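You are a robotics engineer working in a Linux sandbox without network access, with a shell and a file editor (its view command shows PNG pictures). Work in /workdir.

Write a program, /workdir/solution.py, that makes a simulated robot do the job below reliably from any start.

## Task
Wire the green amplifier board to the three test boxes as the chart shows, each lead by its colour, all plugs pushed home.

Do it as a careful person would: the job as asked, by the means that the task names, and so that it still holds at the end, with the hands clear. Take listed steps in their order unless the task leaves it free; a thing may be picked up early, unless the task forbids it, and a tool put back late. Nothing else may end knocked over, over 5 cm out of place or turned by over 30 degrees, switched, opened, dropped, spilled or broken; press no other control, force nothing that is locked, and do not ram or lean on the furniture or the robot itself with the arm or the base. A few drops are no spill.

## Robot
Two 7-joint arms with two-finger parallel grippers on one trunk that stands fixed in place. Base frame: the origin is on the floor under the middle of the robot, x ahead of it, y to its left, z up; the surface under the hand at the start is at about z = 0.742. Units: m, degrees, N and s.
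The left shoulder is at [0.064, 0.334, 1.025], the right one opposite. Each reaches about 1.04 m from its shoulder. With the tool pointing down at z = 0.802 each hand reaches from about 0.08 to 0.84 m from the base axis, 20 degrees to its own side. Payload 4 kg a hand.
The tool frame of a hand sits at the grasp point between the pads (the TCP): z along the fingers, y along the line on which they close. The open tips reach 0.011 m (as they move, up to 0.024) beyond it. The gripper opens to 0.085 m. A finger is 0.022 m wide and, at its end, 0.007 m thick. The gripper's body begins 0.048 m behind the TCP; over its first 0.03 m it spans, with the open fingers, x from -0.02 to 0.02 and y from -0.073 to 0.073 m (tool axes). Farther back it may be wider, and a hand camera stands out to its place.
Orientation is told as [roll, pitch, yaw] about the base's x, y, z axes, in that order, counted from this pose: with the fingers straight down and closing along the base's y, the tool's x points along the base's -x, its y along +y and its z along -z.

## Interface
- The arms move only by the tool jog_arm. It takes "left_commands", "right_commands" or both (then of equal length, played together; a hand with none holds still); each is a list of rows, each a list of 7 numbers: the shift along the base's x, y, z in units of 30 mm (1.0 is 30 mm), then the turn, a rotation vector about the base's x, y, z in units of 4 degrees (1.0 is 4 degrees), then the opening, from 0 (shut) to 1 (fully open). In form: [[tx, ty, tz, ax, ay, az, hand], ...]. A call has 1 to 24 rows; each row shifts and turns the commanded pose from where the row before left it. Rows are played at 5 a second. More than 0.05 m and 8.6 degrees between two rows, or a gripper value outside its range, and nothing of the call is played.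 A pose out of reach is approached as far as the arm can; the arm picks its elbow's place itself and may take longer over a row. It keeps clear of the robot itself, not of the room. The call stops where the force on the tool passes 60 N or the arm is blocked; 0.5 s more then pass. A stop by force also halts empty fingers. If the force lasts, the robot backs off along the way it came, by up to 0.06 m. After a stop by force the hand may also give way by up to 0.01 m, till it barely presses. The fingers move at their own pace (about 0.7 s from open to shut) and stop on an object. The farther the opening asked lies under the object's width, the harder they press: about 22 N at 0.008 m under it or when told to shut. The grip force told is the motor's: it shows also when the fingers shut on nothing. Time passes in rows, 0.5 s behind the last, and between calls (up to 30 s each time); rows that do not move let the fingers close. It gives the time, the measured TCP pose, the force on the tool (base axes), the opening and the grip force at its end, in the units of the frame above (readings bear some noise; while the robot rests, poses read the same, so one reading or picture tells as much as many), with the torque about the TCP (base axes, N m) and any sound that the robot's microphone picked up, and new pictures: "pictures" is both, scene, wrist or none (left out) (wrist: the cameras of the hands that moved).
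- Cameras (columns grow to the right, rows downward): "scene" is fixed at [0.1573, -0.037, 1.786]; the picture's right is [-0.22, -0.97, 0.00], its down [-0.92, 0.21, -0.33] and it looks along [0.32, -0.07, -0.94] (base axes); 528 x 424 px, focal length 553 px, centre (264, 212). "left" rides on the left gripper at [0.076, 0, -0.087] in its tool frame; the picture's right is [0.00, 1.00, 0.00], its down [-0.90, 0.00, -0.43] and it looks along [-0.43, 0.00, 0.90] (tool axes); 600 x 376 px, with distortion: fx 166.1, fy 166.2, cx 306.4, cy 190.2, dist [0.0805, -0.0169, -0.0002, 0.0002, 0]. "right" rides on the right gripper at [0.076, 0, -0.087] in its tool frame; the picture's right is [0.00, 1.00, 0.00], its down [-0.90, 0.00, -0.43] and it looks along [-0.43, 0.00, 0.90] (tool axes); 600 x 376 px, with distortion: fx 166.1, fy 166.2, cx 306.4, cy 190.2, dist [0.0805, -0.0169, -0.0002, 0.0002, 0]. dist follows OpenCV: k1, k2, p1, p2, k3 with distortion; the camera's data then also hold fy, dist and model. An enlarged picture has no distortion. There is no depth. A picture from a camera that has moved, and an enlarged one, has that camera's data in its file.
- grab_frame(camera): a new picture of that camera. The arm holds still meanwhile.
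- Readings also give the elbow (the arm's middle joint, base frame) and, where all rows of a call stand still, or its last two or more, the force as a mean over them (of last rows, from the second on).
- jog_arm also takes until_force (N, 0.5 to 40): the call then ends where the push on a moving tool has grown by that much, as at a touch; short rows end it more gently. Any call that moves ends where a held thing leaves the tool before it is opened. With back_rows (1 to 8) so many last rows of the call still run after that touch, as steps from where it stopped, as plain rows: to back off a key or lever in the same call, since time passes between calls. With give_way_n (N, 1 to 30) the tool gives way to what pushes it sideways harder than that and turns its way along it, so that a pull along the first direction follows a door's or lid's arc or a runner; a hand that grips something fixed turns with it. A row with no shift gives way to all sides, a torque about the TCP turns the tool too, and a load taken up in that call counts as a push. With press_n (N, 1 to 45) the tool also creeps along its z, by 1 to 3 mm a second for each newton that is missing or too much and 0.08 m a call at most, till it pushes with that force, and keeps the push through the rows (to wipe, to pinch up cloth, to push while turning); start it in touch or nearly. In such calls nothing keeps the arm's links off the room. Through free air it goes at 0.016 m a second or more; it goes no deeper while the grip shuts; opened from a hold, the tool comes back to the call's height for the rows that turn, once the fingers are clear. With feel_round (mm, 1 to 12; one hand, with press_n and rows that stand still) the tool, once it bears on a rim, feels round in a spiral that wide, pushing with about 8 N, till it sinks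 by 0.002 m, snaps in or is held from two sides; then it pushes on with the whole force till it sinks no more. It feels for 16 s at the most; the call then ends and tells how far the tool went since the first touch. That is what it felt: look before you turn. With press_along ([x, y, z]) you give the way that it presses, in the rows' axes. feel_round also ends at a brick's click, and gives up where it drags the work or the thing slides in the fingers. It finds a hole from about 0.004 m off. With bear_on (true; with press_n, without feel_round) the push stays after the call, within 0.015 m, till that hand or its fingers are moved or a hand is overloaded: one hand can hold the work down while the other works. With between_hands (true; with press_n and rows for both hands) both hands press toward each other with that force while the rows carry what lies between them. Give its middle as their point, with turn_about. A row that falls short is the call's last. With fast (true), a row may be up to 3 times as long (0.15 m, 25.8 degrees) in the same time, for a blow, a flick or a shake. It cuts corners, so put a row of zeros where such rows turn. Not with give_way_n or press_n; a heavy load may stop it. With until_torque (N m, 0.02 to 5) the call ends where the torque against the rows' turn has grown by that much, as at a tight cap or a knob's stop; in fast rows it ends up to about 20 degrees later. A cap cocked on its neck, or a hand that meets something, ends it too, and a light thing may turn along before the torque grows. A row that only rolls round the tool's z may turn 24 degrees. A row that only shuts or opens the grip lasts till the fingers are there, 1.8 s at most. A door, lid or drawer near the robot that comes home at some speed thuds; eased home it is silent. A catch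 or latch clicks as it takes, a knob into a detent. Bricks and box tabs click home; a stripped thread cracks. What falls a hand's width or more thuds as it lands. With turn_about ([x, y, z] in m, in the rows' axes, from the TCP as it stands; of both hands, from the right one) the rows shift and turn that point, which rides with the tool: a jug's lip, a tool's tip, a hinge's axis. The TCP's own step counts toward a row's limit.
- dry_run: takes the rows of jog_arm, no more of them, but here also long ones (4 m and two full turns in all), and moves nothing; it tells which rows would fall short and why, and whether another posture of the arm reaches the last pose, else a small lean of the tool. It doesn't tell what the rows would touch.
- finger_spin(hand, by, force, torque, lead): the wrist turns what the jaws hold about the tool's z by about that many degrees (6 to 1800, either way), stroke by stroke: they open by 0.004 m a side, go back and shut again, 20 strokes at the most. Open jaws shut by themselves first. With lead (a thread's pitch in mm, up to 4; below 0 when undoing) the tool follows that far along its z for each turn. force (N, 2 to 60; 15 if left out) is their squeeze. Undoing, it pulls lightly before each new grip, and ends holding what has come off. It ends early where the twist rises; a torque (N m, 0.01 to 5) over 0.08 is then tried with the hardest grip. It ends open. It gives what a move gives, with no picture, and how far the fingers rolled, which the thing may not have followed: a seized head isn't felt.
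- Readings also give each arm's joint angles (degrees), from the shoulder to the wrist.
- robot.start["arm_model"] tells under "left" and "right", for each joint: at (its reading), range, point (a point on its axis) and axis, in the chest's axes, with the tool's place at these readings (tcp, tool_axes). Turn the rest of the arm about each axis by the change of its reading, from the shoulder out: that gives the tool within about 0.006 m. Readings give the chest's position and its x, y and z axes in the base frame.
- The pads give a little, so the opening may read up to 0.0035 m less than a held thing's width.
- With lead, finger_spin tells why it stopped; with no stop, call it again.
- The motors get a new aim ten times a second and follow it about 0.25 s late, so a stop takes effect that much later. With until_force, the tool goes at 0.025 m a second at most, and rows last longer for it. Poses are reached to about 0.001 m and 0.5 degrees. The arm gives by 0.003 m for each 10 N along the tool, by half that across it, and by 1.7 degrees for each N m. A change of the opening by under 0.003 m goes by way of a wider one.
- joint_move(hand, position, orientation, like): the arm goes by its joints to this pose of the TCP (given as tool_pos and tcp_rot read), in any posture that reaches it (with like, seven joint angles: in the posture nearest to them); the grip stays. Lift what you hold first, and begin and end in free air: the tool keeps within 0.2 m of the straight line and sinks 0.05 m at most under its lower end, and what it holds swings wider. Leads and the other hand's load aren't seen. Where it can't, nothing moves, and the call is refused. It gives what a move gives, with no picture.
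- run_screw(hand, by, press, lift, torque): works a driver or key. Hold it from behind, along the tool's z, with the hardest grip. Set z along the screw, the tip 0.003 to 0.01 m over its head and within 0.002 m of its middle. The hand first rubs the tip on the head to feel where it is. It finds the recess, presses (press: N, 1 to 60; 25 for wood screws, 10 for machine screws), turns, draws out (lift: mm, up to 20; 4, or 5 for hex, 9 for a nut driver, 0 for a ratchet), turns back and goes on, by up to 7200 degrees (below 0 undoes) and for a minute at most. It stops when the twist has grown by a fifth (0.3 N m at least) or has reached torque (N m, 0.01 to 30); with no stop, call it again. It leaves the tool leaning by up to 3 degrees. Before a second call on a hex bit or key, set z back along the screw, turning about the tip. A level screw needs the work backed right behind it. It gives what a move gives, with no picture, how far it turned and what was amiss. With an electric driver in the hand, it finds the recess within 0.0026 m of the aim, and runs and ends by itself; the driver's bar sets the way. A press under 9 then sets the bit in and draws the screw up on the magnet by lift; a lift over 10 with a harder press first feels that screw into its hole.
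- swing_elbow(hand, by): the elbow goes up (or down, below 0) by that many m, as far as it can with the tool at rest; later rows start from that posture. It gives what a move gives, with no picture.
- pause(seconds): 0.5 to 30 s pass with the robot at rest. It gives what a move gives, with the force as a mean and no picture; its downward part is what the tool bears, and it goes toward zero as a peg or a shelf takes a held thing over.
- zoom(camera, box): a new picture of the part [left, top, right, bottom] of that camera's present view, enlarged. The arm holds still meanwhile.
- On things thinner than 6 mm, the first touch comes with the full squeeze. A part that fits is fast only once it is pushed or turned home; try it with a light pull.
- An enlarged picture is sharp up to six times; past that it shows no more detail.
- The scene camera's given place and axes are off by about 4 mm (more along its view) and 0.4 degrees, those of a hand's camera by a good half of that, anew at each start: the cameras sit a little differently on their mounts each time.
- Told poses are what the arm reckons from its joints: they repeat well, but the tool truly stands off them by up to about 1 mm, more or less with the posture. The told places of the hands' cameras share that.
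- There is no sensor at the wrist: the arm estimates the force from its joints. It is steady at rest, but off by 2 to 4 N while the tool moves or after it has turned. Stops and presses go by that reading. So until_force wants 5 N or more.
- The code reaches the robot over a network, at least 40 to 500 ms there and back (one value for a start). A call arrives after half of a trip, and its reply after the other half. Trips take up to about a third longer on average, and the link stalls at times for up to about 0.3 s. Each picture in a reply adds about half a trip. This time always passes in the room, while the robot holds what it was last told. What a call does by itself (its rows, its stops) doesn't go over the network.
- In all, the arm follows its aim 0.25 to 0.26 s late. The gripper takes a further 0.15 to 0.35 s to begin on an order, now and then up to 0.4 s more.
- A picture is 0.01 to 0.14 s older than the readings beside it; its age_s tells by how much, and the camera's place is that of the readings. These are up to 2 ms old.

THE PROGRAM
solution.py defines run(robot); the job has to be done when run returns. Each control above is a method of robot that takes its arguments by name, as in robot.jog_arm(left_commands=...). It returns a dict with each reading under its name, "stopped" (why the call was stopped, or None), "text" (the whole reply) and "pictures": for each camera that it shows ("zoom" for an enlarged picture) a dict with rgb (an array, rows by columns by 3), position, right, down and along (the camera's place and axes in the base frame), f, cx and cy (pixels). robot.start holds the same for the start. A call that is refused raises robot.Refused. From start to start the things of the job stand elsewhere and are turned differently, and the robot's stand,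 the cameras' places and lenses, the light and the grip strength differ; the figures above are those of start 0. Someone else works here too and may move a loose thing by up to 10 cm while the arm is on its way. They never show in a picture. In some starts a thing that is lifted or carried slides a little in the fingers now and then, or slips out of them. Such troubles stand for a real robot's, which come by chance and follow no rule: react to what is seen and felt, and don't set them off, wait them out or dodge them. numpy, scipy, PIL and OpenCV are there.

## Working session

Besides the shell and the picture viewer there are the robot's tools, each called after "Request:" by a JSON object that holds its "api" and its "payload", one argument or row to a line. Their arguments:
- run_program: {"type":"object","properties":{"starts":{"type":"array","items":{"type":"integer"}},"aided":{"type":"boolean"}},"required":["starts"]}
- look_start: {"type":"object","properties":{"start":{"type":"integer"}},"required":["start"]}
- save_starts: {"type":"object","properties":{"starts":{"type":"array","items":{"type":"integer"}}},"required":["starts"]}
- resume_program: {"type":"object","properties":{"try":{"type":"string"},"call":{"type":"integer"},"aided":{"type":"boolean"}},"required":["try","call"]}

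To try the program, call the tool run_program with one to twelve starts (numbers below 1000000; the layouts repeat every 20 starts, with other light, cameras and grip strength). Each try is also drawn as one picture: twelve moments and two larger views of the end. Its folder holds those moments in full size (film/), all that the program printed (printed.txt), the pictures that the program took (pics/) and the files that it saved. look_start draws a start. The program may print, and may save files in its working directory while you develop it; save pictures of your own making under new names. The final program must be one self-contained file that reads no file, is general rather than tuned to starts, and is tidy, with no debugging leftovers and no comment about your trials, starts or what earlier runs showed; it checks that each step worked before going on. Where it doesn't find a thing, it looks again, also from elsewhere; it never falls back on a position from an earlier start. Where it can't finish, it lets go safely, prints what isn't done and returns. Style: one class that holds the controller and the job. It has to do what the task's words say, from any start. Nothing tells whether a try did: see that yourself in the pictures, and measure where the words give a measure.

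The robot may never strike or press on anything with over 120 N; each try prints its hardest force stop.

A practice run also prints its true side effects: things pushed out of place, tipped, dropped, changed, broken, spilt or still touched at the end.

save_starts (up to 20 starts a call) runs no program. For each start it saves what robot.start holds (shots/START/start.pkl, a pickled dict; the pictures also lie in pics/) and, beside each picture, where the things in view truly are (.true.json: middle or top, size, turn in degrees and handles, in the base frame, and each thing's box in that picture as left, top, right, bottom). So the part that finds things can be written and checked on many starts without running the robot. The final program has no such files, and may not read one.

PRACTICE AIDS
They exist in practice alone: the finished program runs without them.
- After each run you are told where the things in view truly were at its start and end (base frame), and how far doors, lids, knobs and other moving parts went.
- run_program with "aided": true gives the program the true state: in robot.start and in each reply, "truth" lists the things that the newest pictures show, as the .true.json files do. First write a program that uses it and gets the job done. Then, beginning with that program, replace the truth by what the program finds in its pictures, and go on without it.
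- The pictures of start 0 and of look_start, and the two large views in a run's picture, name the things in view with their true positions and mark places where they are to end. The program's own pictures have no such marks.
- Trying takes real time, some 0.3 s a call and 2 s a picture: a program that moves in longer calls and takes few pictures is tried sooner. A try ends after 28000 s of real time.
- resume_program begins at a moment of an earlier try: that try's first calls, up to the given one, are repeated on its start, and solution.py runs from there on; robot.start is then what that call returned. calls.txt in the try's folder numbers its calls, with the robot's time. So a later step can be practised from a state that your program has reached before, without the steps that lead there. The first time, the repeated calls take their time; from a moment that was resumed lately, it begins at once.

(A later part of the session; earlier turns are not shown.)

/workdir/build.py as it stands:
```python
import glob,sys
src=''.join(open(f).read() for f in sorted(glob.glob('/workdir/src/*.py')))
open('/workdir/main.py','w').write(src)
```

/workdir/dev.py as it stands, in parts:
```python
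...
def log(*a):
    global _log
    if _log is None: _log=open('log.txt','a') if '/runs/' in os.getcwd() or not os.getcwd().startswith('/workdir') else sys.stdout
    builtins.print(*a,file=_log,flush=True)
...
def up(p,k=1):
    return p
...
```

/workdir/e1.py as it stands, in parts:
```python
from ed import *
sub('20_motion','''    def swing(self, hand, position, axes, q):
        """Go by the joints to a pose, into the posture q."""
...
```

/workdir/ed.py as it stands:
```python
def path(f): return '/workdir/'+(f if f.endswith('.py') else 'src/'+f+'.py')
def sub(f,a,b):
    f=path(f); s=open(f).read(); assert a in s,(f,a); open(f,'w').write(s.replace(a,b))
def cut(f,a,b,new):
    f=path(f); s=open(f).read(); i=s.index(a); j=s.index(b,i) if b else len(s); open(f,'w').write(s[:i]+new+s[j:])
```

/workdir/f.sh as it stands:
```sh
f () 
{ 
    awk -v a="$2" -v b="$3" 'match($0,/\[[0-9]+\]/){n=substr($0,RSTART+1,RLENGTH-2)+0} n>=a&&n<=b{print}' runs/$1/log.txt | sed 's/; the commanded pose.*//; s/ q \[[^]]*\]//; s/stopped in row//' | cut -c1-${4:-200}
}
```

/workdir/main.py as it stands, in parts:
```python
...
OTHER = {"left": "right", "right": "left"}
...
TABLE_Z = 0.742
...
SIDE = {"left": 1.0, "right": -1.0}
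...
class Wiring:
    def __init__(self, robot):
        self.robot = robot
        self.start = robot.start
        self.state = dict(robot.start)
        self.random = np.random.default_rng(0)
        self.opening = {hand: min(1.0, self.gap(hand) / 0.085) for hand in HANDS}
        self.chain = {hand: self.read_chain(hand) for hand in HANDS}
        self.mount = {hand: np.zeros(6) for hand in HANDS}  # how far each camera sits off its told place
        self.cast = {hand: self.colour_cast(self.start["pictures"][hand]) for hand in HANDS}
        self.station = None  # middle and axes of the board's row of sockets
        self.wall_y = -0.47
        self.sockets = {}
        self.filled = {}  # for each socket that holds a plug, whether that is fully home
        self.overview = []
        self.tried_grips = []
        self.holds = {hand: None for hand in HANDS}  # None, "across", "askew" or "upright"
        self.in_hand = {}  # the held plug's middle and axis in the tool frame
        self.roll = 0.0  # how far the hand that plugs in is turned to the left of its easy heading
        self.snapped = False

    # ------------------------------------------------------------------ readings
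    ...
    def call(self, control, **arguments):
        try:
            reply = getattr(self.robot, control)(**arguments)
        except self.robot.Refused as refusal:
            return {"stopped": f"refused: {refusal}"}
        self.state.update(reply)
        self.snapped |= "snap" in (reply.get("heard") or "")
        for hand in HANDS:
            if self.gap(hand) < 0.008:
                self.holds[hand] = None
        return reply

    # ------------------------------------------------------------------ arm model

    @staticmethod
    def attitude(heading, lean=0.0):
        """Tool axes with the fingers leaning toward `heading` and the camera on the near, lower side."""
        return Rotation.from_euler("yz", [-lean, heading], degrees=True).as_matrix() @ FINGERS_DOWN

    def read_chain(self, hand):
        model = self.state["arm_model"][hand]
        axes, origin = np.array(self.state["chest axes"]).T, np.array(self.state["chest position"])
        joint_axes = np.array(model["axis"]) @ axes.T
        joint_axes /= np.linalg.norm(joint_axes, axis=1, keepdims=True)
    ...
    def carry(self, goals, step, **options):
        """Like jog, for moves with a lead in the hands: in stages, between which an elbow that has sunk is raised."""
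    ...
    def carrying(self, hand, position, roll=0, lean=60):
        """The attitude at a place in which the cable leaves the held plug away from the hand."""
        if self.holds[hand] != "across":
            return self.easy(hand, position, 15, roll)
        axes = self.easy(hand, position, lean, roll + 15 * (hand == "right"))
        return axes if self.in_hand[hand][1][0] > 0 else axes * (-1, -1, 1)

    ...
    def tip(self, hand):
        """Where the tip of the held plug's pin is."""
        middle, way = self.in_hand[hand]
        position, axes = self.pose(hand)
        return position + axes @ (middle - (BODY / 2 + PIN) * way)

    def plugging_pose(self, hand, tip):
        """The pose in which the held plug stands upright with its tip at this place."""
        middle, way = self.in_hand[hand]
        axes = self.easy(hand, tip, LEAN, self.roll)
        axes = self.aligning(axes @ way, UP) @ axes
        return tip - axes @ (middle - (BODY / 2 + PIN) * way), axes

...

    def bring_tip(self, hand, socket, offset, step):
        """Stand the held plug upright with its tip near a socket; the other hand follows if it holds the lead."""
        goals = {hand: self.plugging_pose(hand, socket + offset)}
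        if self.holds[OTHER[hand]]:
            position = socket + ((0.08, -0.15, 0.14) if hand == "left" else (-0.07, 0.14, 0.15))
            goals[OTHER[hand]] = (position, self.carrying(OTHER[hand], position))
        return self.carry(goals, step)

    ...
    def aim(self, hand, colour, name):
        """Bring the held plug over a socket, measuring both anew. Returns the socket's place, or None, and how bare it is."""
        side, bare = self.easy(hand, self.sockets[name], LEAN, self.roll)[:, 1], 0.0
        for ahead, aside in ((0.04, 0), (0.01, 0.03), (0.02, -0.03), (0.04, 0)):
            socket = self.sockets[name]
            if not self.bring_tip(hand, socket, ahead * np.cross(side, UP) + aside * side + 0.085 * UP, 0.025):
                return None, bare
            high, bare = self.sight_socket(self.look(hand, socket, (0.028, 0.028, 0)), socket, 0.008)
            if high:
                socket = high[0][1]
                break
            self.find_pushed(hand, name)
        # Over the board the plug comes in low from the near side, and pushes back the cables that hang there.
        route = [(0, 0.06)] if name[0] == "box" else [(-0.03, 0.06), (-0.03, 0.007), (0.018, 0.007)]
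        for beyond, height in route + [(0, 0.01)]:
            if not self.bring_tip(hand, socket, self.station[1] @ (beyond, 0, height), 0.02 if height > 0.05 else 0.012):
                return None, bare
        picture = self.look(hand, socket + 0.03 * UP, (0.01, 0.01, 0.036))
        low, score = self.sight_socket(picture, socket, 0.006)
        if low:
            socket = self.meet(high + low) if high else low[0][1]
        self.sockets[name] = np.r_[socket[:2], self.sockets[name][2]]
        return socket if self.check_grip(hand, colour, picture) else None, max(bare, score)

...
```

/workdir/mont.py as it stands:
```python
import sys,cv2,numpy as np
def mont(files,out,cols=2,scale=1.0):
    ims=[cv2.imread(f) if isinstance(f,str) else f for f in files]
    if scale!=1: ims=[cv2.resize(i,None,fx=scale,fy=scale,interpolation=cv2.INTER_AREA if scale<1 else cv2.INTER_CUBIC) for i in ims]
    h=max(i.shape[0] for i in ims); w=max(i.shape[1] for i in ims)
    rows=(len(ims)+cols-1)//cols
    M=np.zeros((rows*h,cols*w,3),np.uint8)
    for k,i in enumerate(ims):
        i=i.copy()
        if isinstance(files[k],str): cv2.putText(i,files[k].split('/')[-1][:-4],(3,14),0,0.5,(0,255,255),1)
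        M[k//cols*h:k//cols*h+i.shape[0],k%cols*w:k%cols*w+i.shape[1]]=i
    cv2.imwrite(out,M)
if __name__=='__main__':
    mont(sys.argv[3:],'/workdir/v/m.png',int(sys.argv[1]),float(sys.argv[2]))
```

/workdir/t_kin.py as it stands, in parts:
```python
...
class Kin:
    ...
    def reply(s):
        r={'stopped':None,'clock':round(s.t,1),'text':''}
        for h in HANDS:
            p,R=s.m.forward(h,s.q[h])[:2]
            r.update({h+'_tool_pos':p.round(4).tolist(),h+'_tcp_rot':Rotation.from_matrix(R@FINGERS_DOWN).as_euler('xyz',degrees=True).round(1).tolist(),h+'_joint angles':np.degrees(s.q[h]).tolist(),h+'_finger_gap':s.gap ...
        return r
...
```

View /workdir/v/m.png

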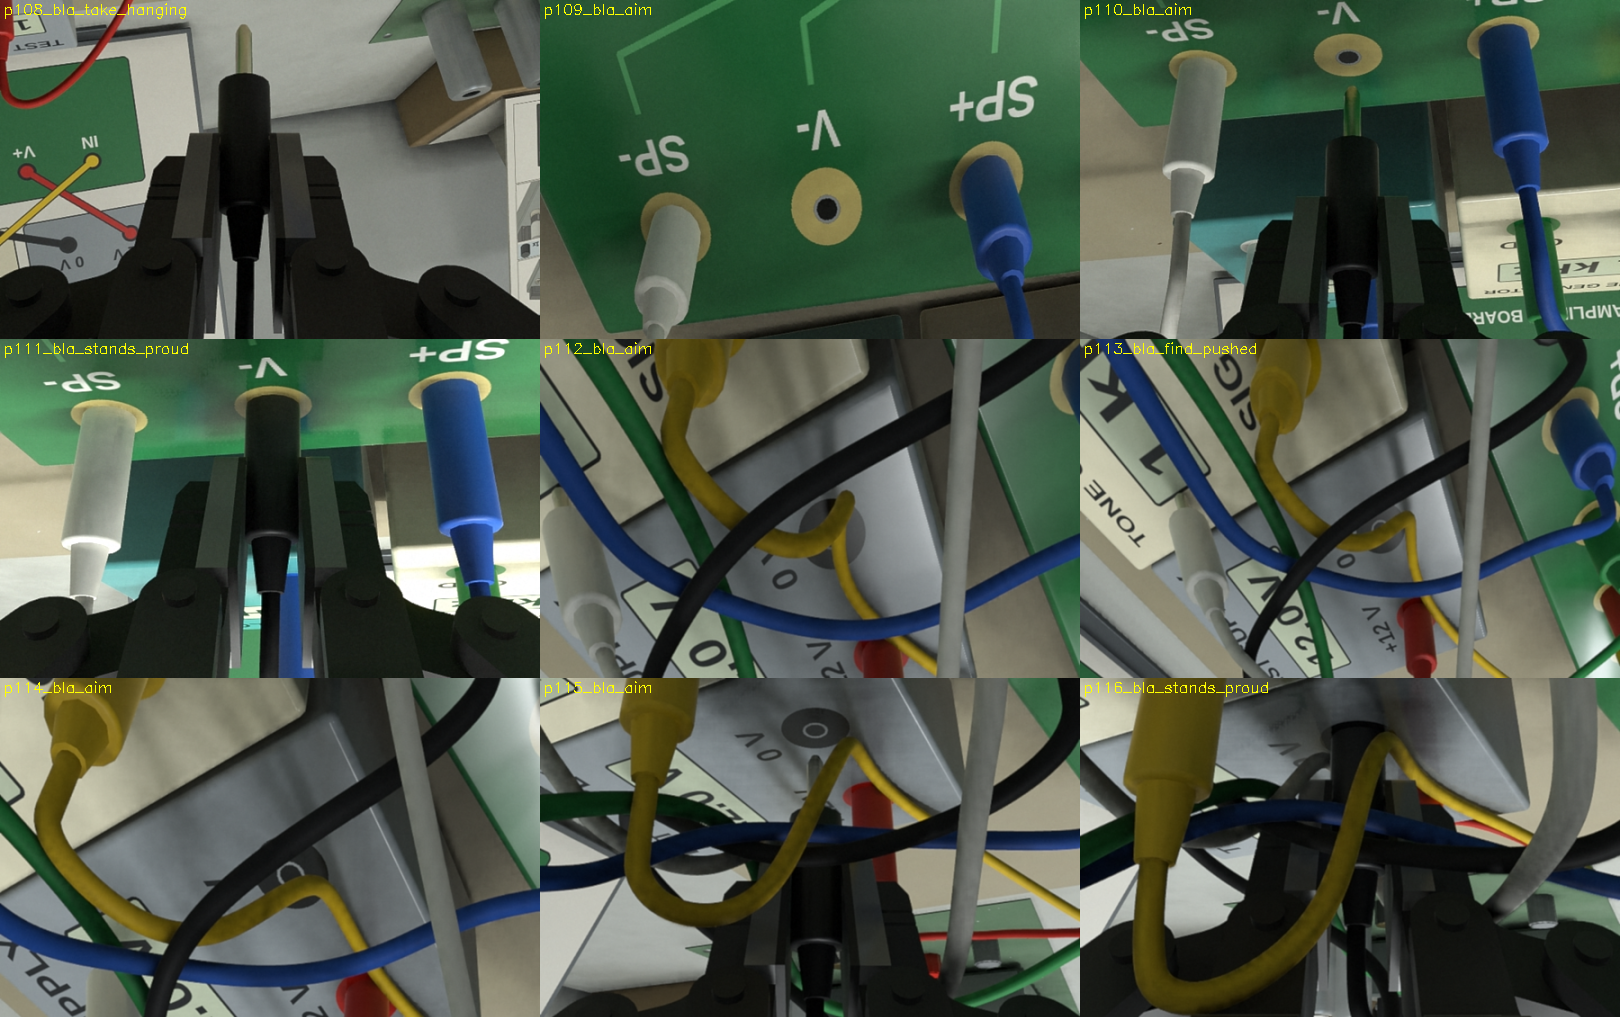

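```bash
cd /workdir; cat > t_f.py <<'E'
import re,glob,collections,numpy as np
D=collections.defaultdict(list); big=[]
for f in sorted(glob.glob('runs/02[457]_start*/log.txt')):
    ph=None; key=None
    for l in open(f):
        m=re.match(r'>> (\w+) \[(.*)\] \[',l)
        if m:
            w=m[2].replace('[','').replace(']','').split(); key=(m[1],)+(tuple(w[1:3]) if m[1]=='plug_in' else ()); ph='approach'; 
        if l.startswith('NOTE') and ' ring ' in l and ph=='approach': ph='low'
        if l.startswith('NOTE') and ' grip ' in l and ph=='low': ph='in'
        if l.startswith('NOTE') and ' stands ' in l: ph='leave'
        m=re.match(r'  \[(\d+)\] t\S+ (\w+) ([lr]) \[(.*?)\] \[.*?\] F \[(.*?)\]',l)
        if m and key:
            F=np.array(eval(m[5])); n=np.linalg.norm(F)
            if key[0]=='plug_in' and ph!='in':
                D[key[1:]+(ph,)].append((round(float(n),1),f[5:8]+'_'+f[14:16],int(m[1]),m[3]))
            elif key[0]!='plug_in' and n>9: big.append((f[5:8]+'_'+f[14:16],int(m[1]),key[0],m[2],m[3],F.tolist()))
for k in sorted(D):
    v=sorted(D[k],reverse=True); print(*k,[x for x in v[:4] if x[0]>6.5])
for b in big[:30]: print(b)
E
python3 t_f.py
```

```text
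black board approach []
black board leave []
black board low []
black box approach [(12.4, '027_53', 530, 'r'), (6.6, '027_47', 527, 'r')]
black box leave []
black box low [(6.8, '027_53', 533, 'r')]
blue board approach []
blue board leave []
blue board low []
blue box approach []
blue box leave []
blue box low []
green board approach []
green board leave []
green board low []
green box approach []
green box leave []
green box low []
red board approach []
red board leave []
red board low []
red box approach []
red box leave []
red box low []
white board approach []
white board leave []
white board low []
white box approach []
white box leave []
white box low []
yellow board approach []
yellow board leave []
yellow board low []
yellow box approach []
yellow box leave []
yellow box low []
('025_46', 217, 'take_hanging', 'jog_arm', 'l', [-8.0, 4.2, -1.4])
('025_46', 218, 'take_hanging', 'jog_arm', 'l', [-8.7, 5.6, -1.1])
('027_54', 30, 'pick', 'joint_move', 'r', [-0.2, 4.5, 10.0])
('027_54', 31, 'pick', 'jog_arm', 'r', [0.0, 2.8, 9.2])
('027_56', 342, 'take_hanging', 'joint_move', 'l', [-0.6, 3.5, 8.5])
('027_56', 344, 'take_hanging', 'jog_arm', 'l', [-1.0, 4.1, 8.2])
('027_56', 346, 'take_hanging', 'jog_arm', 'l', [-0.4, 4.0, 9.4])
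('027_56', 347, 'take_hanging', 'jog_arm', 'l', [-0.8, 4.1, 9.8])
('027_56', 348, 'take_hanging', 'jog_arm', 'l', [0.4, 4.1, 8.8])
('027_56', 501, 'take_hanging', 'jog_arm', 'l', [1.2, -3.1, -8.9])
('027_56', 522, 'take_hanging', 'joint_move', 'l', [0.1, 3.6, 9.0])
('027_56', 524, 'take_hanging', 'jog_arm', 'l', [-1.9, 3.0, 8.8])
('027_56', 526, 'take_hanging', 'jog_arm', 'l', [1.4, 3.3, 11.4])
('027_56', 527, 'take_hanging', 'jog_arm', 'l', [-1.2, 3.6, 11.3])
('027_56', 528, 'take_hanging', 'jog_arm', 'l', [-0.2, 3.3, 10.9])
('027_58', 237, 'take_hanging', 'jog_arm', 'l', [1.9, -5.2, 9.3])
('027_58', 238, 'take_hanging', 'jog_arm', 'l', [0.6, -5.4, 9.8])
('027_58', 239, 'take_hanging', 'jog_arm', 'l', [0.8, -5.1, 9.6])
('027_58', 480, 'take_hanging', 'jog_arm', 'l', [-1.4, -4.0, 8.2])
('027_58', 482, 'take_hanging', 'jog_arm', 'l', [-0.6, -3.6, 10.2])
('027_60', 250, 'take_hanging', 'joint_move', 'l', [-0.5, 9.3, 4.1])
('027_60', 254, 'take_hanging', 'jog_arm', 'l', [-1.5, 9.0, 2.5])
('027_60', 255, 'take_hanging', 'jog_arm', 'l', [-1.9, 10.1, 1.2])
('027_60', 256, 'take_hanging', 'jog_arm', 'l', [-1.4, 10.1, 1.3])
('027_60', 327, 'take_hanging', 'jog_arm', 'l', [-0.4, 9.1, 3.4])
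('027_60', 329, 'take_hanging', 'jog_arm', 'l', [0.7, 7.8, 4.9])
('027_60', 489, 'take_hanging', 'joint_move', 'l', [-0.2, 8.5, 4.8])
('027_60', 491, 'take_hanging', 'jog_arm', 'l', [0.0, 8.3, 3.5])
('027_60', 493, 'take_hanging', 'jog_arm', 'l', [1.2, 9.3, 6.8])
('027_60', 494, 'take_hanging', 'jog_arm', 'l', [-0.4, 10.6, 5.5])
```

```bash
cd /workdir; ls runs/027_start47/ | grep png | sed -n 40,58p | tr '\n' ' '; . ./f.sh; f 027_start47 196 216 150 | cut -c1-150; python3 mont.py 3 0.9 runs/027_start47/p001*.png runs/027_start47/p*gre_pick.png runs/027_start47/p*gre_take_lying.png runs/027_start57/p*blu_stands_proud.png
```

```text
p039_yel_aim.png p040_yel_aim.png p041_yel_stands_proud.png p042_yel_aim.png p043_yel_aim.png p044_yel_stands_proud.png p045_gre_pick.png p046_gre_take_lying.png p047_gre_find_hanging.png p048_gre_find_hanging.png p049_gre_take_hanging.png p050_gre_find_hanging.png p051_gre_find_hanging.png p052_gre_take_hanging.png p053_gre_aim.png p054_gre_find_pushed.png p055_gre_aim.png p056_gre_aim.png p057_gre_stands_proud.png   [196] t445.2 jog_arm l [0.402, -0.0323, 0.8234] [0.0, 0.1, -12.2] F [-2.2, 0.1, -0.6] gap 0.0187 
  [197] pic p046_gre_take_lying left
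NOTE [197] lying Plug(0.54,[ 0.4025 -0.0332  0.748 ],[ 0.978 -0.208  0.   ]) 0
  [198] t447.7 jog_arm l [0.4022, -0.0328, 0.7881] [0.1, 0.2, -11.7] F [1.1, -2.1, 0.0] gap 0.0187 
  [199] t449.1 jog_arm l [0.4032, -0.0336, 0.7688] [0.0, 0.1, -12.1] F [-0.8, 1.5, 0.2] gap 0.0187 
  [200] t450.2 jog_arm l [0.4032, -0.0336, 0.7686] [0.1, -0.2, -12.1] F [-1.5, 2.7, 0.4] gap 0.0119 
  [201] t452.0 jog_arm l [0.4035, -0.0328, 0.8266] [0.1, 0.1, -12.1] F [1.2, 1.2, -5.7] gap 0.0119 
  [202] t454.8 jog_arm l [0.4032, -0.033, 1.0842] [0.0, -0.2, -12.1] F [-0.9, 1.9, -0.7] gap 0.0119 
  [203] t456.7 jog_arm l [0.4593, -0.0334, 1.2312] [-13.5, -21.4, -9.7] F [0.1, 0.6, -0.7] gap 0.0119 
<< pick True cpu 31.3
NOTE [203] STEP green pick True {'left': 'across', 'right': None}
>> take_hanging [right green 0] [203]
  [204] t468.9 joint_move l [0.5267, 0.0173, 1.2528] [-0.2, 59.7, 178.2] F [0.8, 1.7, -2.6] gap 0.0119 
  [205] t471.0 jog_arm r [0.4405, -0.4151, 1.1693] [-0.1, -14.9, 20.9] F [1.7, 0.3, -1.0] gap 0.0054 
  [206] t474.2 jog_arm r [0.6032, -0.0446, 1.0106] [0.1, -34.9, 100.9] F [-0.4, 0.5, -0.8] gap 0.0054 
  [207] pic p047_gre_find_hanging right
  [208] t477.6 jog_arm r [0.4856, -0.0667, 1.0115] [-0.3, -35.2, 100.6] F [1.2, 0.0, -0.2] gap 0.0054 
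  [209] pic p048_gre_find_hanging right
NOTE [209] hanging Plug(0.62,[0.5432 0.0129 0.9315],[-0.177 -0.066  0.982]) [ 0.0232 -0.0051  0.0095]
<< find_hanging Plug(0.62,[0.5432 0.0129 0.9315],[-0.177 -0.066  0.982]) cpu 5.8
NOTE [209] take [0 35.0000] 0.0102
  [210] t484.0 jog_arm r [0.5489, -0.0436, 0.9471] [-6.5, -37.1, 102.7] F [1.2, 0.0, -0.9] gap 0.0507 
  [211] t485.6 jog_arm r [0.543, 0.0051, 0.9513] [-6.7, -36.9, 102.7] F [0.1, 0.1, -1.7] gap 0.0507 
  [212] t487.1 jog_arm r [0.5422, 0.0052, 0.9511] [-6.6, -37.0, 102.7] F [0.9, 1.2, -0.9] gap 0.0119 
  [213] pic p049_gre_take_hanging right
NOTE [213] grip right 0.6939 [0.0068 0.     0.0196] [-0.577  -0.0094 -0.8167] 35.2399 0.0089 was 0.6939 0.6910
  [214] t493.3 jog_arm l [0.5054, 0.078, 1.225] [-0.1, 59.8, 178.3] F [-0.4, -0.2, -1.4] gap 0.0119 
  [214] t493.3 jog_arm r [0.5711, -0.0189, 0.9514] [-2.7, -31.2, 89.1] F [-1.2, 0.8, 0.0] gap 0.0119 
  [215] t497.0 jog_arm l [0.4945, 0.1234, 1.1628] [-0.1, 59.8, 178.3] F [-0.3, -1.3, 0.7] gap 0.0119 
  [215] t497.0 jog_arm r [0.5996, -0.0424, 0.952] [0.1, -25.3, 76.7] F [0.2, -0.7, 1.1] gap 0.0119 
  [216] t500.7 jog_arm l [0.4772, 0.0956, 1.0921] [-0.2, 60.2, 178.3] F [0.9, 3.0, 0.8] gap 0.0119 
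  [216] t500.7 jog_arm r [0.5999, -0.0422, 0.9515] [0.1, -24.8, 76.7] F [1.0, -0.8, 0.0] gap 0.0119 
```

View /workdir/v/m.png

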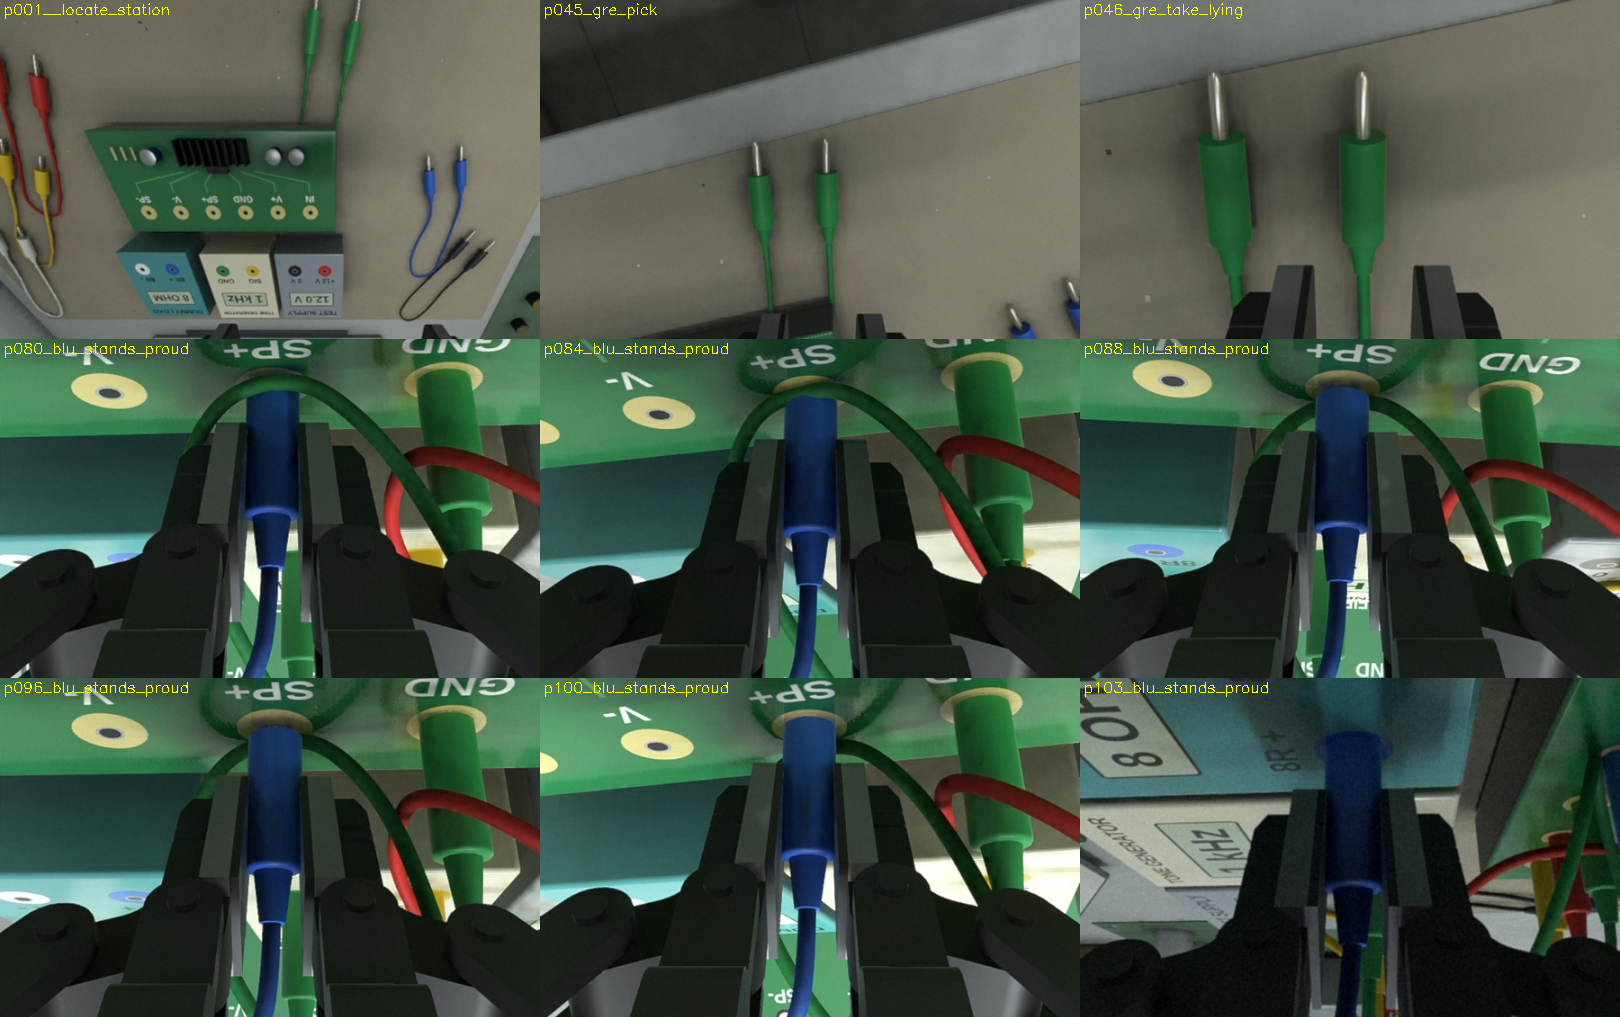

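```bash
cd /workdir; . ./f.sh; f 027_start58 384 436 230 | cut -c1-230 | grep -v "pic p" | head -75
```

```text
  [384] t949.6 jog_arm r [0.5908, -0.3736, 0.768] [-0.2, 0.0, 12.3] F [0.6, -1.6, 0.7] gap 0.0119 
  [385] t951.4 jog_arm r [0.5912, -0.374, 0.8277] [-0.2, 0.0, 12.3] F [0.0, -1.6, -1.3] gap 0.0119 
  [386] t954.3 jog_arm r [0.5912, -0.3739, 1.0818] [-0.1, 0.0, 12.2] F [0.9, -2.5, -1.0] gap 0.0119 
  [387] t957.1 joint_move r [0.5797, -0.2814, 1.2323] [-2.9, -24.6, 13.1] F [0.5, -1.7, -3.1] gap 0.0119 
<< pick True cpu 25.0
NOTE [387] STEP white pick True {'left': None, 'right': 'across'}
>> take_hanging [left white 0] [387]
REFUSED joint_move refused: it found no way there; nothing moved
  [388] t964.0 joint_move r [0.5899, -0.0531, 1.198] [-34.7, -4.2, 147.1] F [2.4, 1.7, -4.0] gap 0.0119 
  [389] t970.8 joint_move r [0.5194, 0.1268, 1.2479] [0.5, 60.0, -86.9] F [1.8, -2.4, -4.6] gap 0.0119 
  [390] t972.0 jog_arm l [0.4605, 0.3804, 1.0999] [-0.2, -15.1, 39.2] F [1.1, -0.4, -5.2] gap 0.0053 
  [391] t974.3 jog_arm l [0.4332, 0.1798, 1.0111] [0.1, -35.1, 8.0] F [1.2, 1.3, -2.7] gap 0.0053 
  [393] t977.8 jog_arm l [0.4507, 0.0626, 1.0104] [0.0, -35.1, 8.1] F [0.2, -1.2, -2.6] gap 0.0053 
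NOTE [394] hanging Plug(0.13,[0.5319 0.0686 0.9269],[ 0.954 -0.028 -0.299]) [ 0.0119 -0.0534  0.0049]
  [395] t982.7 jog_arm l [0.4317, 0.1991, 0.9806] [0.0, -35.1, 8.1] F [2.2, 0.7, -0.7] gap 0.0053 
NOTE [396] hanging Plug(0.16,[0.5607 0.0764 0.9552],[ 0.547 -0.162  0.821]) [ 0.0407 -0.0456  0.0332]
  [397] t987.7 jog_arm l [0.4543, 0.0435, 0.9807] [0.1, -35.0, 8.2] F [1.1, -1.0, -0.7] gap 0.0053 
NOTE [398] hanging Plug(0.35,[0.51   0.0494 0.9474],[0.409 0.077 0.909]) [-0.01   -0.0726  0.0254]
<< find_hanging Plug(0.35,[0.51   0.0494 0.9474],[0.409 0.077 0.909]) cpu 8.6
NOTE [398] take [40 45.0000] 1.3110
  [399] t992.9 jog_arm l [0.4751, 0.0149, 0.9855] [6.4, -23.0, 36.9] F [0.4, -1.1, -5.9] gap 0.0511 
  [400] t995.3 jog_arm l [0.5114, 0.0461, 0.9659] [6.4, -23.0, 36.8] F [-0.3, -1.5, -3.0] gap 0.0511 
  [401] t997.1 jog_arm l [0.5113, 0.0461, 0.9659] [6.4, -23.0, 36.8] F [-0.1, -1.3, -2.8] gap 0.0 
  [402] t998.8 jog_arm l [0.5113, 0.0461, 0.9659] [6.4, -23.0, 36.8] F [0.1, -1.1, -2.9] gap 0.05 
  [403] t999.8 jog_arm l [0.4768, 0.0155, 0.9848] [6.3, -23.1, 36.8] F [0.9, -1.7, -2.9] gap 0.05 
<< take_hanging False cpu 9.0
NOTE [403] STEP white take False {'left': None, 'right': 'across'}
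>> take_hanging [left white 1] [403]
  [404] t1003.6 joint_move r [0.5179, 0.1258, 1.2478] [0.0, 59.9, -62.2] F [0.5, -1.6, -2.6] gap 0.0119 
  [405] t1005.2 jog_arm l [0.4764, 0.0152, 0.9844] [6.4, -23.0, 36.8] F [1.0, -2.0, -1.6] gap 0.0059 
  [406] t1007.7 jog_arm l [0.4353, 0.1798, 1.0108] [0.0, -35.2, 8.2] F [0.0, 0.3, -1.7] gap 0.0059 
  [408] t1011.2 jog_arm l [0.4499, 0.0632, 1.0115] [0.0, -35.3, 8.2] F [1.7, 1.0, -1.4] gap 0.0059 
NOTE [409] hanging Plug(0.13,[0.5223 0.1494 0.9538],[-0.547 -0.185  0.816]) [0.0023 0.0274 0.0318]
  [410] t1016.3 jog_arm l [0.4313, 0.1985, 0.9805] [0.2, -34.7, 7.9] F [0.4, -0.3, -2.0] gap 0.0059 
NOTE [411] hanging Plug(0.18,[0.5657 0.0767 0.9608],[-0.411  0.031  0.911]) [ 0.0457 -0.0453  0.0388]
  [412] t1020.5 jog_arm l [0.4538, 0.042, 0.9807] [0.2, -34.7, 7.9] F [-0.4, 1.8, -1.6] gap 0.0059 
NOTE [413] hanging Plug(0.18,[0.6029 0.0596 0.9536],[-0.436  0.021  0.9  ]) [ 0.0829 -0.0624  0.0316]
  [414] t1025.3 jog_arm l [0.4272, 0.1596, 1.051] [-0.3, -35.5, 8.3] F [2.6, -2.5, -1.3] gap 0.0059 
NOTE [415] hanging Plug(0.23,[0.6054 0.0615 0.92  ],[-0.863 -0.122  0.491]) [ 0.0854 -0.0605 -0.002 ]
  [416] t1030.5 jog_arm l [0.4393, 0.0716, 1.0509] [0.1, -35.1, 8.2] F [0.2, -1.4, -1.2] gap 0.0059 
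NOTE [417] hanging Plug(0.43,[0.5108 0.1353 0.9275],[ 0.072 -0.035  0.997]) [-0.0092  0.0133  0.0055]
<< find_hanging Plug(0.43,[0.5108 0.1353 0.9275],[ 0.072 -0.035  0.997]) cpu 14.4
NOTE [417] take [0 35.0000] 0.1226
  [418] t1036.4 jog_arm l [0.4563, 0.1251, 0.9497] [1.5, -31.1, 8.2] F [2.7, 1.0, -2.2] gap 0.0514 
  [419] t1038.1 jog_arm l [0.5054, 0.1332, 0.9462] [1.6, -31.0, 8.2] F [-0.4, 1.8, -3.6] gap 0.0514 
  [420] t1039.7 jog_arm l [0.5053, 0.1333, 0.9466] [1.5, -31.1, 8.2] F [0.2, 1.7, -3.2] gap 0.0115 
NOTE [421] grip left 0.3827 [ 0.0052 -0.0017  0.0188] [-0.5718 -0.0061 -0.8204] 34.8734 0.0074 was 0.3827 0.3811
  [422] t1043.9 swing_elbow r [0.5177, 0.1263, 1.2483] [0.1, 59.9, -62.1] F [1.8, -2.2, -2.7] gap 0.0119 
  [423] t1045.5 jog_arm l [0.4966, 0.1416, 0.9484] [1.3, -29.8, 8.8] F [-0.1, -1.3, 1.2] gap 0.0115 
  [423] t1045.5 jog_arm r [0.5347, 0.1187, 1.2418] [0.3, 60.1, -62.2] F [-0.9, 1.6, 0.2] gap 0.0119 
  [424] t1047.0 jog_arm l [0.4967, 0.1412, 0.9474] [1.3, -29.8, 8.8] F [-0.4, -1.2, 1.2] gap 0.0504 
  [425] t1048.0 jog_arm l [0.4471, 0.1337, 0.9511] [1.2, -30.0, 8.8] F [-0.9, -2.4, 0.3] gap 0.0504 
<< take_hanging False cpu 16.4
NOTE [425] STEP white take False {'left': None, 'right': 'across'}
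  [426] t1051.2 jog_arm l [0.4601, 0.379, 1.0977] [0.2, -14.8, 39.0] F [1.1, -3.0, 0.5] gap 0.0504 
>> lay_down [right] [426]
REFUSED joint_move refused: it found no way there; nothing moved
REFUSED joint_move refused: it found no way there; nothing moved
REFUSED joint_move refused: it found no way there; nothing moved
REFUSED joint_move refused: it found no way there; nothing moved
REFUSED joint_move refused: it found no way there; nothing moved
REFUSED joint_move refused: it found no way there; nothing moved
REFUSED joint_move refused: it found no way there; nothing moved
REFUSED joint_move refused: it found no way there; nothing moved
REFUSED joint_move refused: it found no way there; nothing moved
REFUSED joint_move refused: it found no way there; nothing moved
REFUSED joint_move refused: it found no way there; nothing moved
REFUSED joint_move refused: it found no way there; nothing moved
REFUSED joint_move refused: it found no way there; nothing moved
  [427] t1060.0 joint_move r [0.4639, 0.2657, 1.0344] [-39.8, -8.6, -164.6] F [-0.1, 4.8, 2.1] gap 0.0119 
  [428] t1065.7 joint_move r [0.4496, 0.1715, 0.8319] [0.1, -20.1, 85.1] F [-0.4, 4.1, 2.0] gap 0.0119 
  [429] t1067.7 jog_arm r [0.4499, 0.1712, 0.7965] [0.0, -20.1, 85.1] F [0.3, -0.5, -0.4] gap 0.0119 
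  [430] t1069.2 jog_arm r [0.4501, 0.1716, 0.7974] [0.0, -20.0, 85.1] F [1.5, -1.9, -1.9] gap 0.0504 
  [431] t1071.4 jog_arm r [0.4499, 0.1723, 0.9307] [0.1, -20.1, 85.1] F [-0.6, 0.5, -0.8] gap 0.0504 
  [432] t1076.8 joint_move r [0.5799, 0.1721, 0.9916] [-0.1, -64.8, 77.3] F [2.2, 2.8, 0.6] gap 0.0504 
```

```bash
cd /workdir; export OMP_NUM_THREADS=1; PYTHONPATH=. python3 - <<'E'
from ed import *
cut('80_plug','    def bring_tip','    @staticmethod\n    def meet','''    def leads_between(self, row, one, other):
        """Whether a plug stands in this row of sockets between two places, going sideways."""
        right, left = sorted((one[1], other[1]))
        return any(name[0] == row and right + 0.01 < self.sockets[name][1] < left - 0.01 for name in self.filled)

    def waiting_place(self, hand, socket):
        """Where a hand waits with its plug while the other works at this socket: higher if leads arch up on its side."""
        if hand == "left":
            row, low, high = "board", (-0.07, 0.14, 0.15), (-0.05, 0.11, 0.19)
        else:
            row, low, high = "box", (0.08, -0.15, 0.14), (0.09, -0.07, 0.21)
        return socket + (high if self.leads_between(row, socket, socket + low) else low)

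    def bring_tip(self, hand, socket, offset, step):
        """Stand the held plug upright with its tip near a socket; the other hand follows if it holds the lead."""
        goals = {hand: self.plugging_pose(hand, socket + offset)}
        if self.holds[OTHER[hand]]:
            position = self.waiting_place(OTHER[hand], socket)
            goals[OTHER[hand]] = (position, self.carrying(OTHER[hand], position))
        return self.carry(goals, step)

''')
sub('80_plug','''        for ahead, aside in ((0.04, 0), (0.01, 0.03)''','''        # A lead's second plug passes high over the other leads, as the fingers would scoop their cables up.
        if not self.holds[OTHER[hand]] and self.leads_between(name[0], self.tip(hand), self.sockets[name]):
            over = (0, 0.03 * SIDE[hand], TABLE_Z + 0.19 - self.sockets[name][2])
            if not self.bring_tip(hand, self.sockets[name], over, 0.02):
                return None, bare
        for ahead, aside in ((0.04, 0), (0.01, 0.03)''')
E
python3 build.py; cat t_kin.py
```

```text
from dev import *
import json,glob
from t_lie import truth
FAIL=float(os.environ.get('FAIL',0))
class Kin:
    """kinematic stand-in for the robot"""
    class Refused(Exception): pass
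    def __init__(s,n):
        s.start=pickle.load(open(f'/workdir/shots/{n}/start.pkl','rb')); s.m=Wiring(s); s.q={h:s.m.joints(h) for h in HANDS}; s.t=0; s.gaps={h:0.085 for h in HANDS}; s.worst={}; s.w=None; s.jm=0
    def reply(s):
        r={'stopped':None,'clock':round(s.t,1),'text':''}
        for h in HANDS:
            p,R=s.m.forward(h,s.q[h])[:2]
            r.update({h+'_tool_pos':p.round(4).tolist(),h+'_tcp_rot':Rotation.from_matrix(R@FINGERS_DOWN).as_euler('xyz',degrees=True).round(1).tolist(),h+'_joint angles':np.degrees(s.q[h]).tolist(),h+'_finger_gap':s.gaps[h],h+'_contact_force':[0,0,0],h+'_elbow':s.m.forward(h,s.q[h])[2][3]})
        return r
    def check(s):
        import inspect
        where='/'.join([f.function for f in inspect.stack(0) if f.function not in('check','jog_arm','joint_move','call','jog','shift','swing','travel','<module>','work','wire','sim','carry','grip','next_step','steps')][:2])
        for h in HANDS:
            c=s.w.clearance(h,s.q[h],s.q[OTHER[h]]); sl=s.w.slack(h,s.q[h])
            for k,v in(('clear',c),('slack '+h,sl),('j6 '+h,abs(s.q[h][5]))):
                if v<s.worst.get((where,k),(9,))[0]: s.worst[where,k]=(v,s.w.colour,np.degrees(s.q[h]).round().astype(int).tolist())
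    def jog_arm(s,**a):
        rows={h:a[h+'_commands'] for h in HANDS if h+'_commands' in a}; P={h:list(s.m.forward(h,s.q[h])[:2]) for h in rows}
        for i in range(len(list(rows.values())[0])):
            for h in rows:
                r=np.array(rows[h][i],float); P[h][0]=P[h][0]+r[:3]*0.03; P[h][1]=Rotation.from_rotvec(r[3:6]*4,degrees=True).as_matrix()@P[h][1]
                q=s.m.inverse(h,s.q[h],*P[h])
                if q is None: s.worst['UNREACH',h]=(-1,s.w.colour,P[h][0])
                else: s.q[h]=q
                s.gaps[h]=max(0.012,r[6]*0.085) if r[6]>0 or s.w.holds[h] or s.w.random.random()>FAIL else 0
            s.t+=0.2
            if i%2==0: s.check()
        s.t+=0.9; return s.reply()
    def joint_move(s,hand,position,orientation,like):
        q0=s.q[hand]; q1=np.radians(like); s.t+=1.5+np.abs(q1-q0).max()*2.6; s.jm+=1
        for q in np.linspace(q0,q1,8): s.q[hand]=q; s.check()
        return s.reply()
    def swing_elbow(s,hand,by):
        q=s.q[hand]; P=s.m.forward(hand,q)[:2]
        for _ in range(150):
            n=np.linalg.svd(s.m.forward(hand,q)[3])[2][-1]; z=s.m.forward(hand,q)[2][3][2]
            c=[s.m.inverse(hand,q+sg*0.04*n,*P) for sg in(1,-1)]; c=[x for x in c if x is not None and s.m.slack(hand,x)>0.05]
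            if not c: print('   elbow stuck',np.degrees(q).round(),P[0].round(3),s.w.holds); break
            b=max(c,key=lambda x:s.m.forward(hand,x)[2][3][2])
            if s.m.forward(hand,b)[2][3][2]<=z+2e-5: break
            q=b
        s.q[hand]=q; s.jm+=100; s.t+=2; return s.reply()
    def pause(s,seconds): s.t+=seconds; return s.reply()
class W(Dev):
    verbose=False; colour=''
    def look(s,hand,c,reach): s.robot.t+=0.5; return dict(position=s.camera(hand)['position'],hand=hand)
    def locate_station(s):
        s.station=(np.r_[s.B,0.777],np.eye(3)); s.wall_y=s.B[1]-0.403; return s.travel('left',(0.52,-0.05,1.0),s.attitude(0,12))
    def rings_in_view(s,p): return {}
    def survey(s):
        super().survey()
        for i in range(6):
            s.sockets['board',i]=s.from_station(0,(2.5-i)*PITCH,0.777); s.sockets['box',i]=s.from_station(0.07,(1-i//2)*0.092+(0.5-i%2)*PITCH,0.797)
        return True
    def wiring_in_view(s,p): return [('red',1,0),('yellow',0,2),('black',4,1),('green',2,3),('blue',3,4),('white',5,5)]
    def note(s,*a):
        if a[0]=='STEP' and not a[3] and not FAIL: print('   FAIL',*a)
        if a[0]=='hold' and (a[1]>1 or os.environ.get('V')): print('   hold',s.colour,*a[1:])
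        if a[0]=='roll' and a[1] not in(0,35): print('   roll',s.colour,a[1])
        if a[0]=='take' and a[2]>3: print('   take',*a[1:],s.way.round(2),s.holds)
    def press_home(s,hand,c,socket,i): s.shift(hand,socket-0.017*UP-s.tip(hand)); s.snapped=True; return not(s.random.random()<float(os.environ.get('PROUD',0)))
    def force(s,h): return np.array([0,0,20.*(sys._getframe(1).f_code.co_name=='hold_down')])
    def level(s,p): return 0.0
    def lying_plugs(s,p,colour,c,reach,propped=False):
        s.colour=colour
        return [pl for pl in s.P[colour] if (np.abs(pl.middle-c)[:2]<np.array(reach)+0.02).all()]
    def likeness(s,*a): return None
    def sample(s,p,pts,im=None): return np.zeros(pts.shape[:2]),None
    def hanging_guesses(s,*a): return []
    def triangulate_plug(s,*a): return Plug(0.5 if s.random.random()>FAIL*3 else 0,s.hang,s.way)
    def find_hanging(s,hand,colour):
        s.hang=s.meeting_place()+s.random.uniform(-1,1,3)*0.025; a=s.random.uniform(0,6.3); s.way=s.unit(np.r_[0.5*np.cos(a),0.5*np.sin(a),1]+(0.3*s.unit(s.pose(OTHER[hand])[1][:,2]*[1,1,0]) if s.holds[OTHER[hand]]=='upright' else 0)); r=super().find_hanging(hand,colour)
        if r is None: print('no hang',hand,colour)
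        return r
    def fit_plug(s,p,colour,g,*a): return g._replace(score=0.6)
    def find_ring(s,p,c,r): return c,0.9
    def travel(s,*a,**k):
        r=super().travel(*a,**k)
        if not r: print('travel failed',s.colour,a[0],a[1],sys._getframe(1).f_code.co_name)
        return r
BOARD={0:(.45,-.17),1:(.6,-.12),2:(.45,-.07),3:(.6,-.17),5:(.55,-.07),7:(.55,-.17),8:(.45,-.17),9:(.55,-.07),12:(.55,-.17),13:(.55,-.07),14:(.65,-.07),17:(.6,-.07),18:(.65,-.07),19:(.55,-.07)}
def sim(n):
    k=Kin(n); w=W(k); k.w=w; w.random=np.random.default_rng(n+int(os.environ.get('SEED',0))); w.B=np.array(BOARD[n])
    if os.path.exists(f'runs/010_start{n}/station.pk'): w.B=L(f'runs/010_start{n}/station.pk')[0][:2]
    w.P={c:[] for c in COLOURS}
    for t in truth(n):
        y=(t['yaw']-90)%360; y=-40 if 60<y<300 else y; y=np.radians(y)
        w.P[t['name'].split()[0]].append(Plug(0.5,np.array(t['centre']),np.array([np.cos(y),np.sin(y),0])))
    y=np.radians(np.random.default_rng(n).uniform(-35,35) if n!=2 else -2)
    w.P['white']=[Plug(0.5,np.r_[w.B+([-0.03,-0.32] if n!=2 else [0.02,-0.351]),0.747],np.array([np.cos(y),np.sin(y),0]))]
    t0=time.time(); w.work()
    print('==',n,w.B,'t',round(k.t),'joint moves',k.jm,'last',w.colour,w.holds,f'cpu {time.time()-t0:.0f}')
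    for (where,kind),v in k.worst.items():
        if where and v[0]<(0.004 if kind=='clear' else 0.1 if 'slack' in kind else 0.1): print('   ',where,kind,round(v[0],3),*v[1:])
if __name__=='__main__':
    for n in sys.argv[1:]: sim(int(n))
```

```bash
cd /workdir; export OMP_NUM_THREADS=1; grep -h "HEARD" runs/02*/log.txt | sort | uniq -c; PYTHONPATH=. python3 - <<'E'
from ed import *
sub('10_head','''        self.snapped = False
''','''        self.heard_in = 0  # how many plugs were heard to snap in and not to pop out again
''')
sub('20_motion','''        self.snapped |= "snap" in (reply.get("heard") or "")
''','''        heard = reply.get("heard") or ""
        self.heard_in += ("snap" in heard) - ("pop" in heard)
''')
E
grep -n "snapped" src/*.py | cut -c1-170
```

```text
     10    HEARD pop
    392    HEARD snap
     37    HEARD thud
      1    HEARD thud, thud
src/80_plug.py:157:        self.note("pressed", force, depth, self.snapped)
src/80_plug.py:175:        if depth > 0.009 and self.sticks_out(hand) < (0.0005 if self.snapped else 0.004):
src/80_plug.py:179:        smoothly = self.snapped and depth > PIN - 0.0015
src/80_plug.py:181:        if not self.snapped and (depth < 0.01 or insist):
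src/80_plug.py:184:        return self.snapped and (proud < 0.0013 or score < (0.33 if smoothly else 0.26))
src/80_plug.py:190:        self.snapped = False
src/80_plug.py:197:            # A plug that has snapped into a box would lift the box if it were drawn out.
src/80_plug.py:198:            if home or self.snapped and (attempt > 4 or name[0] == "box"):
```

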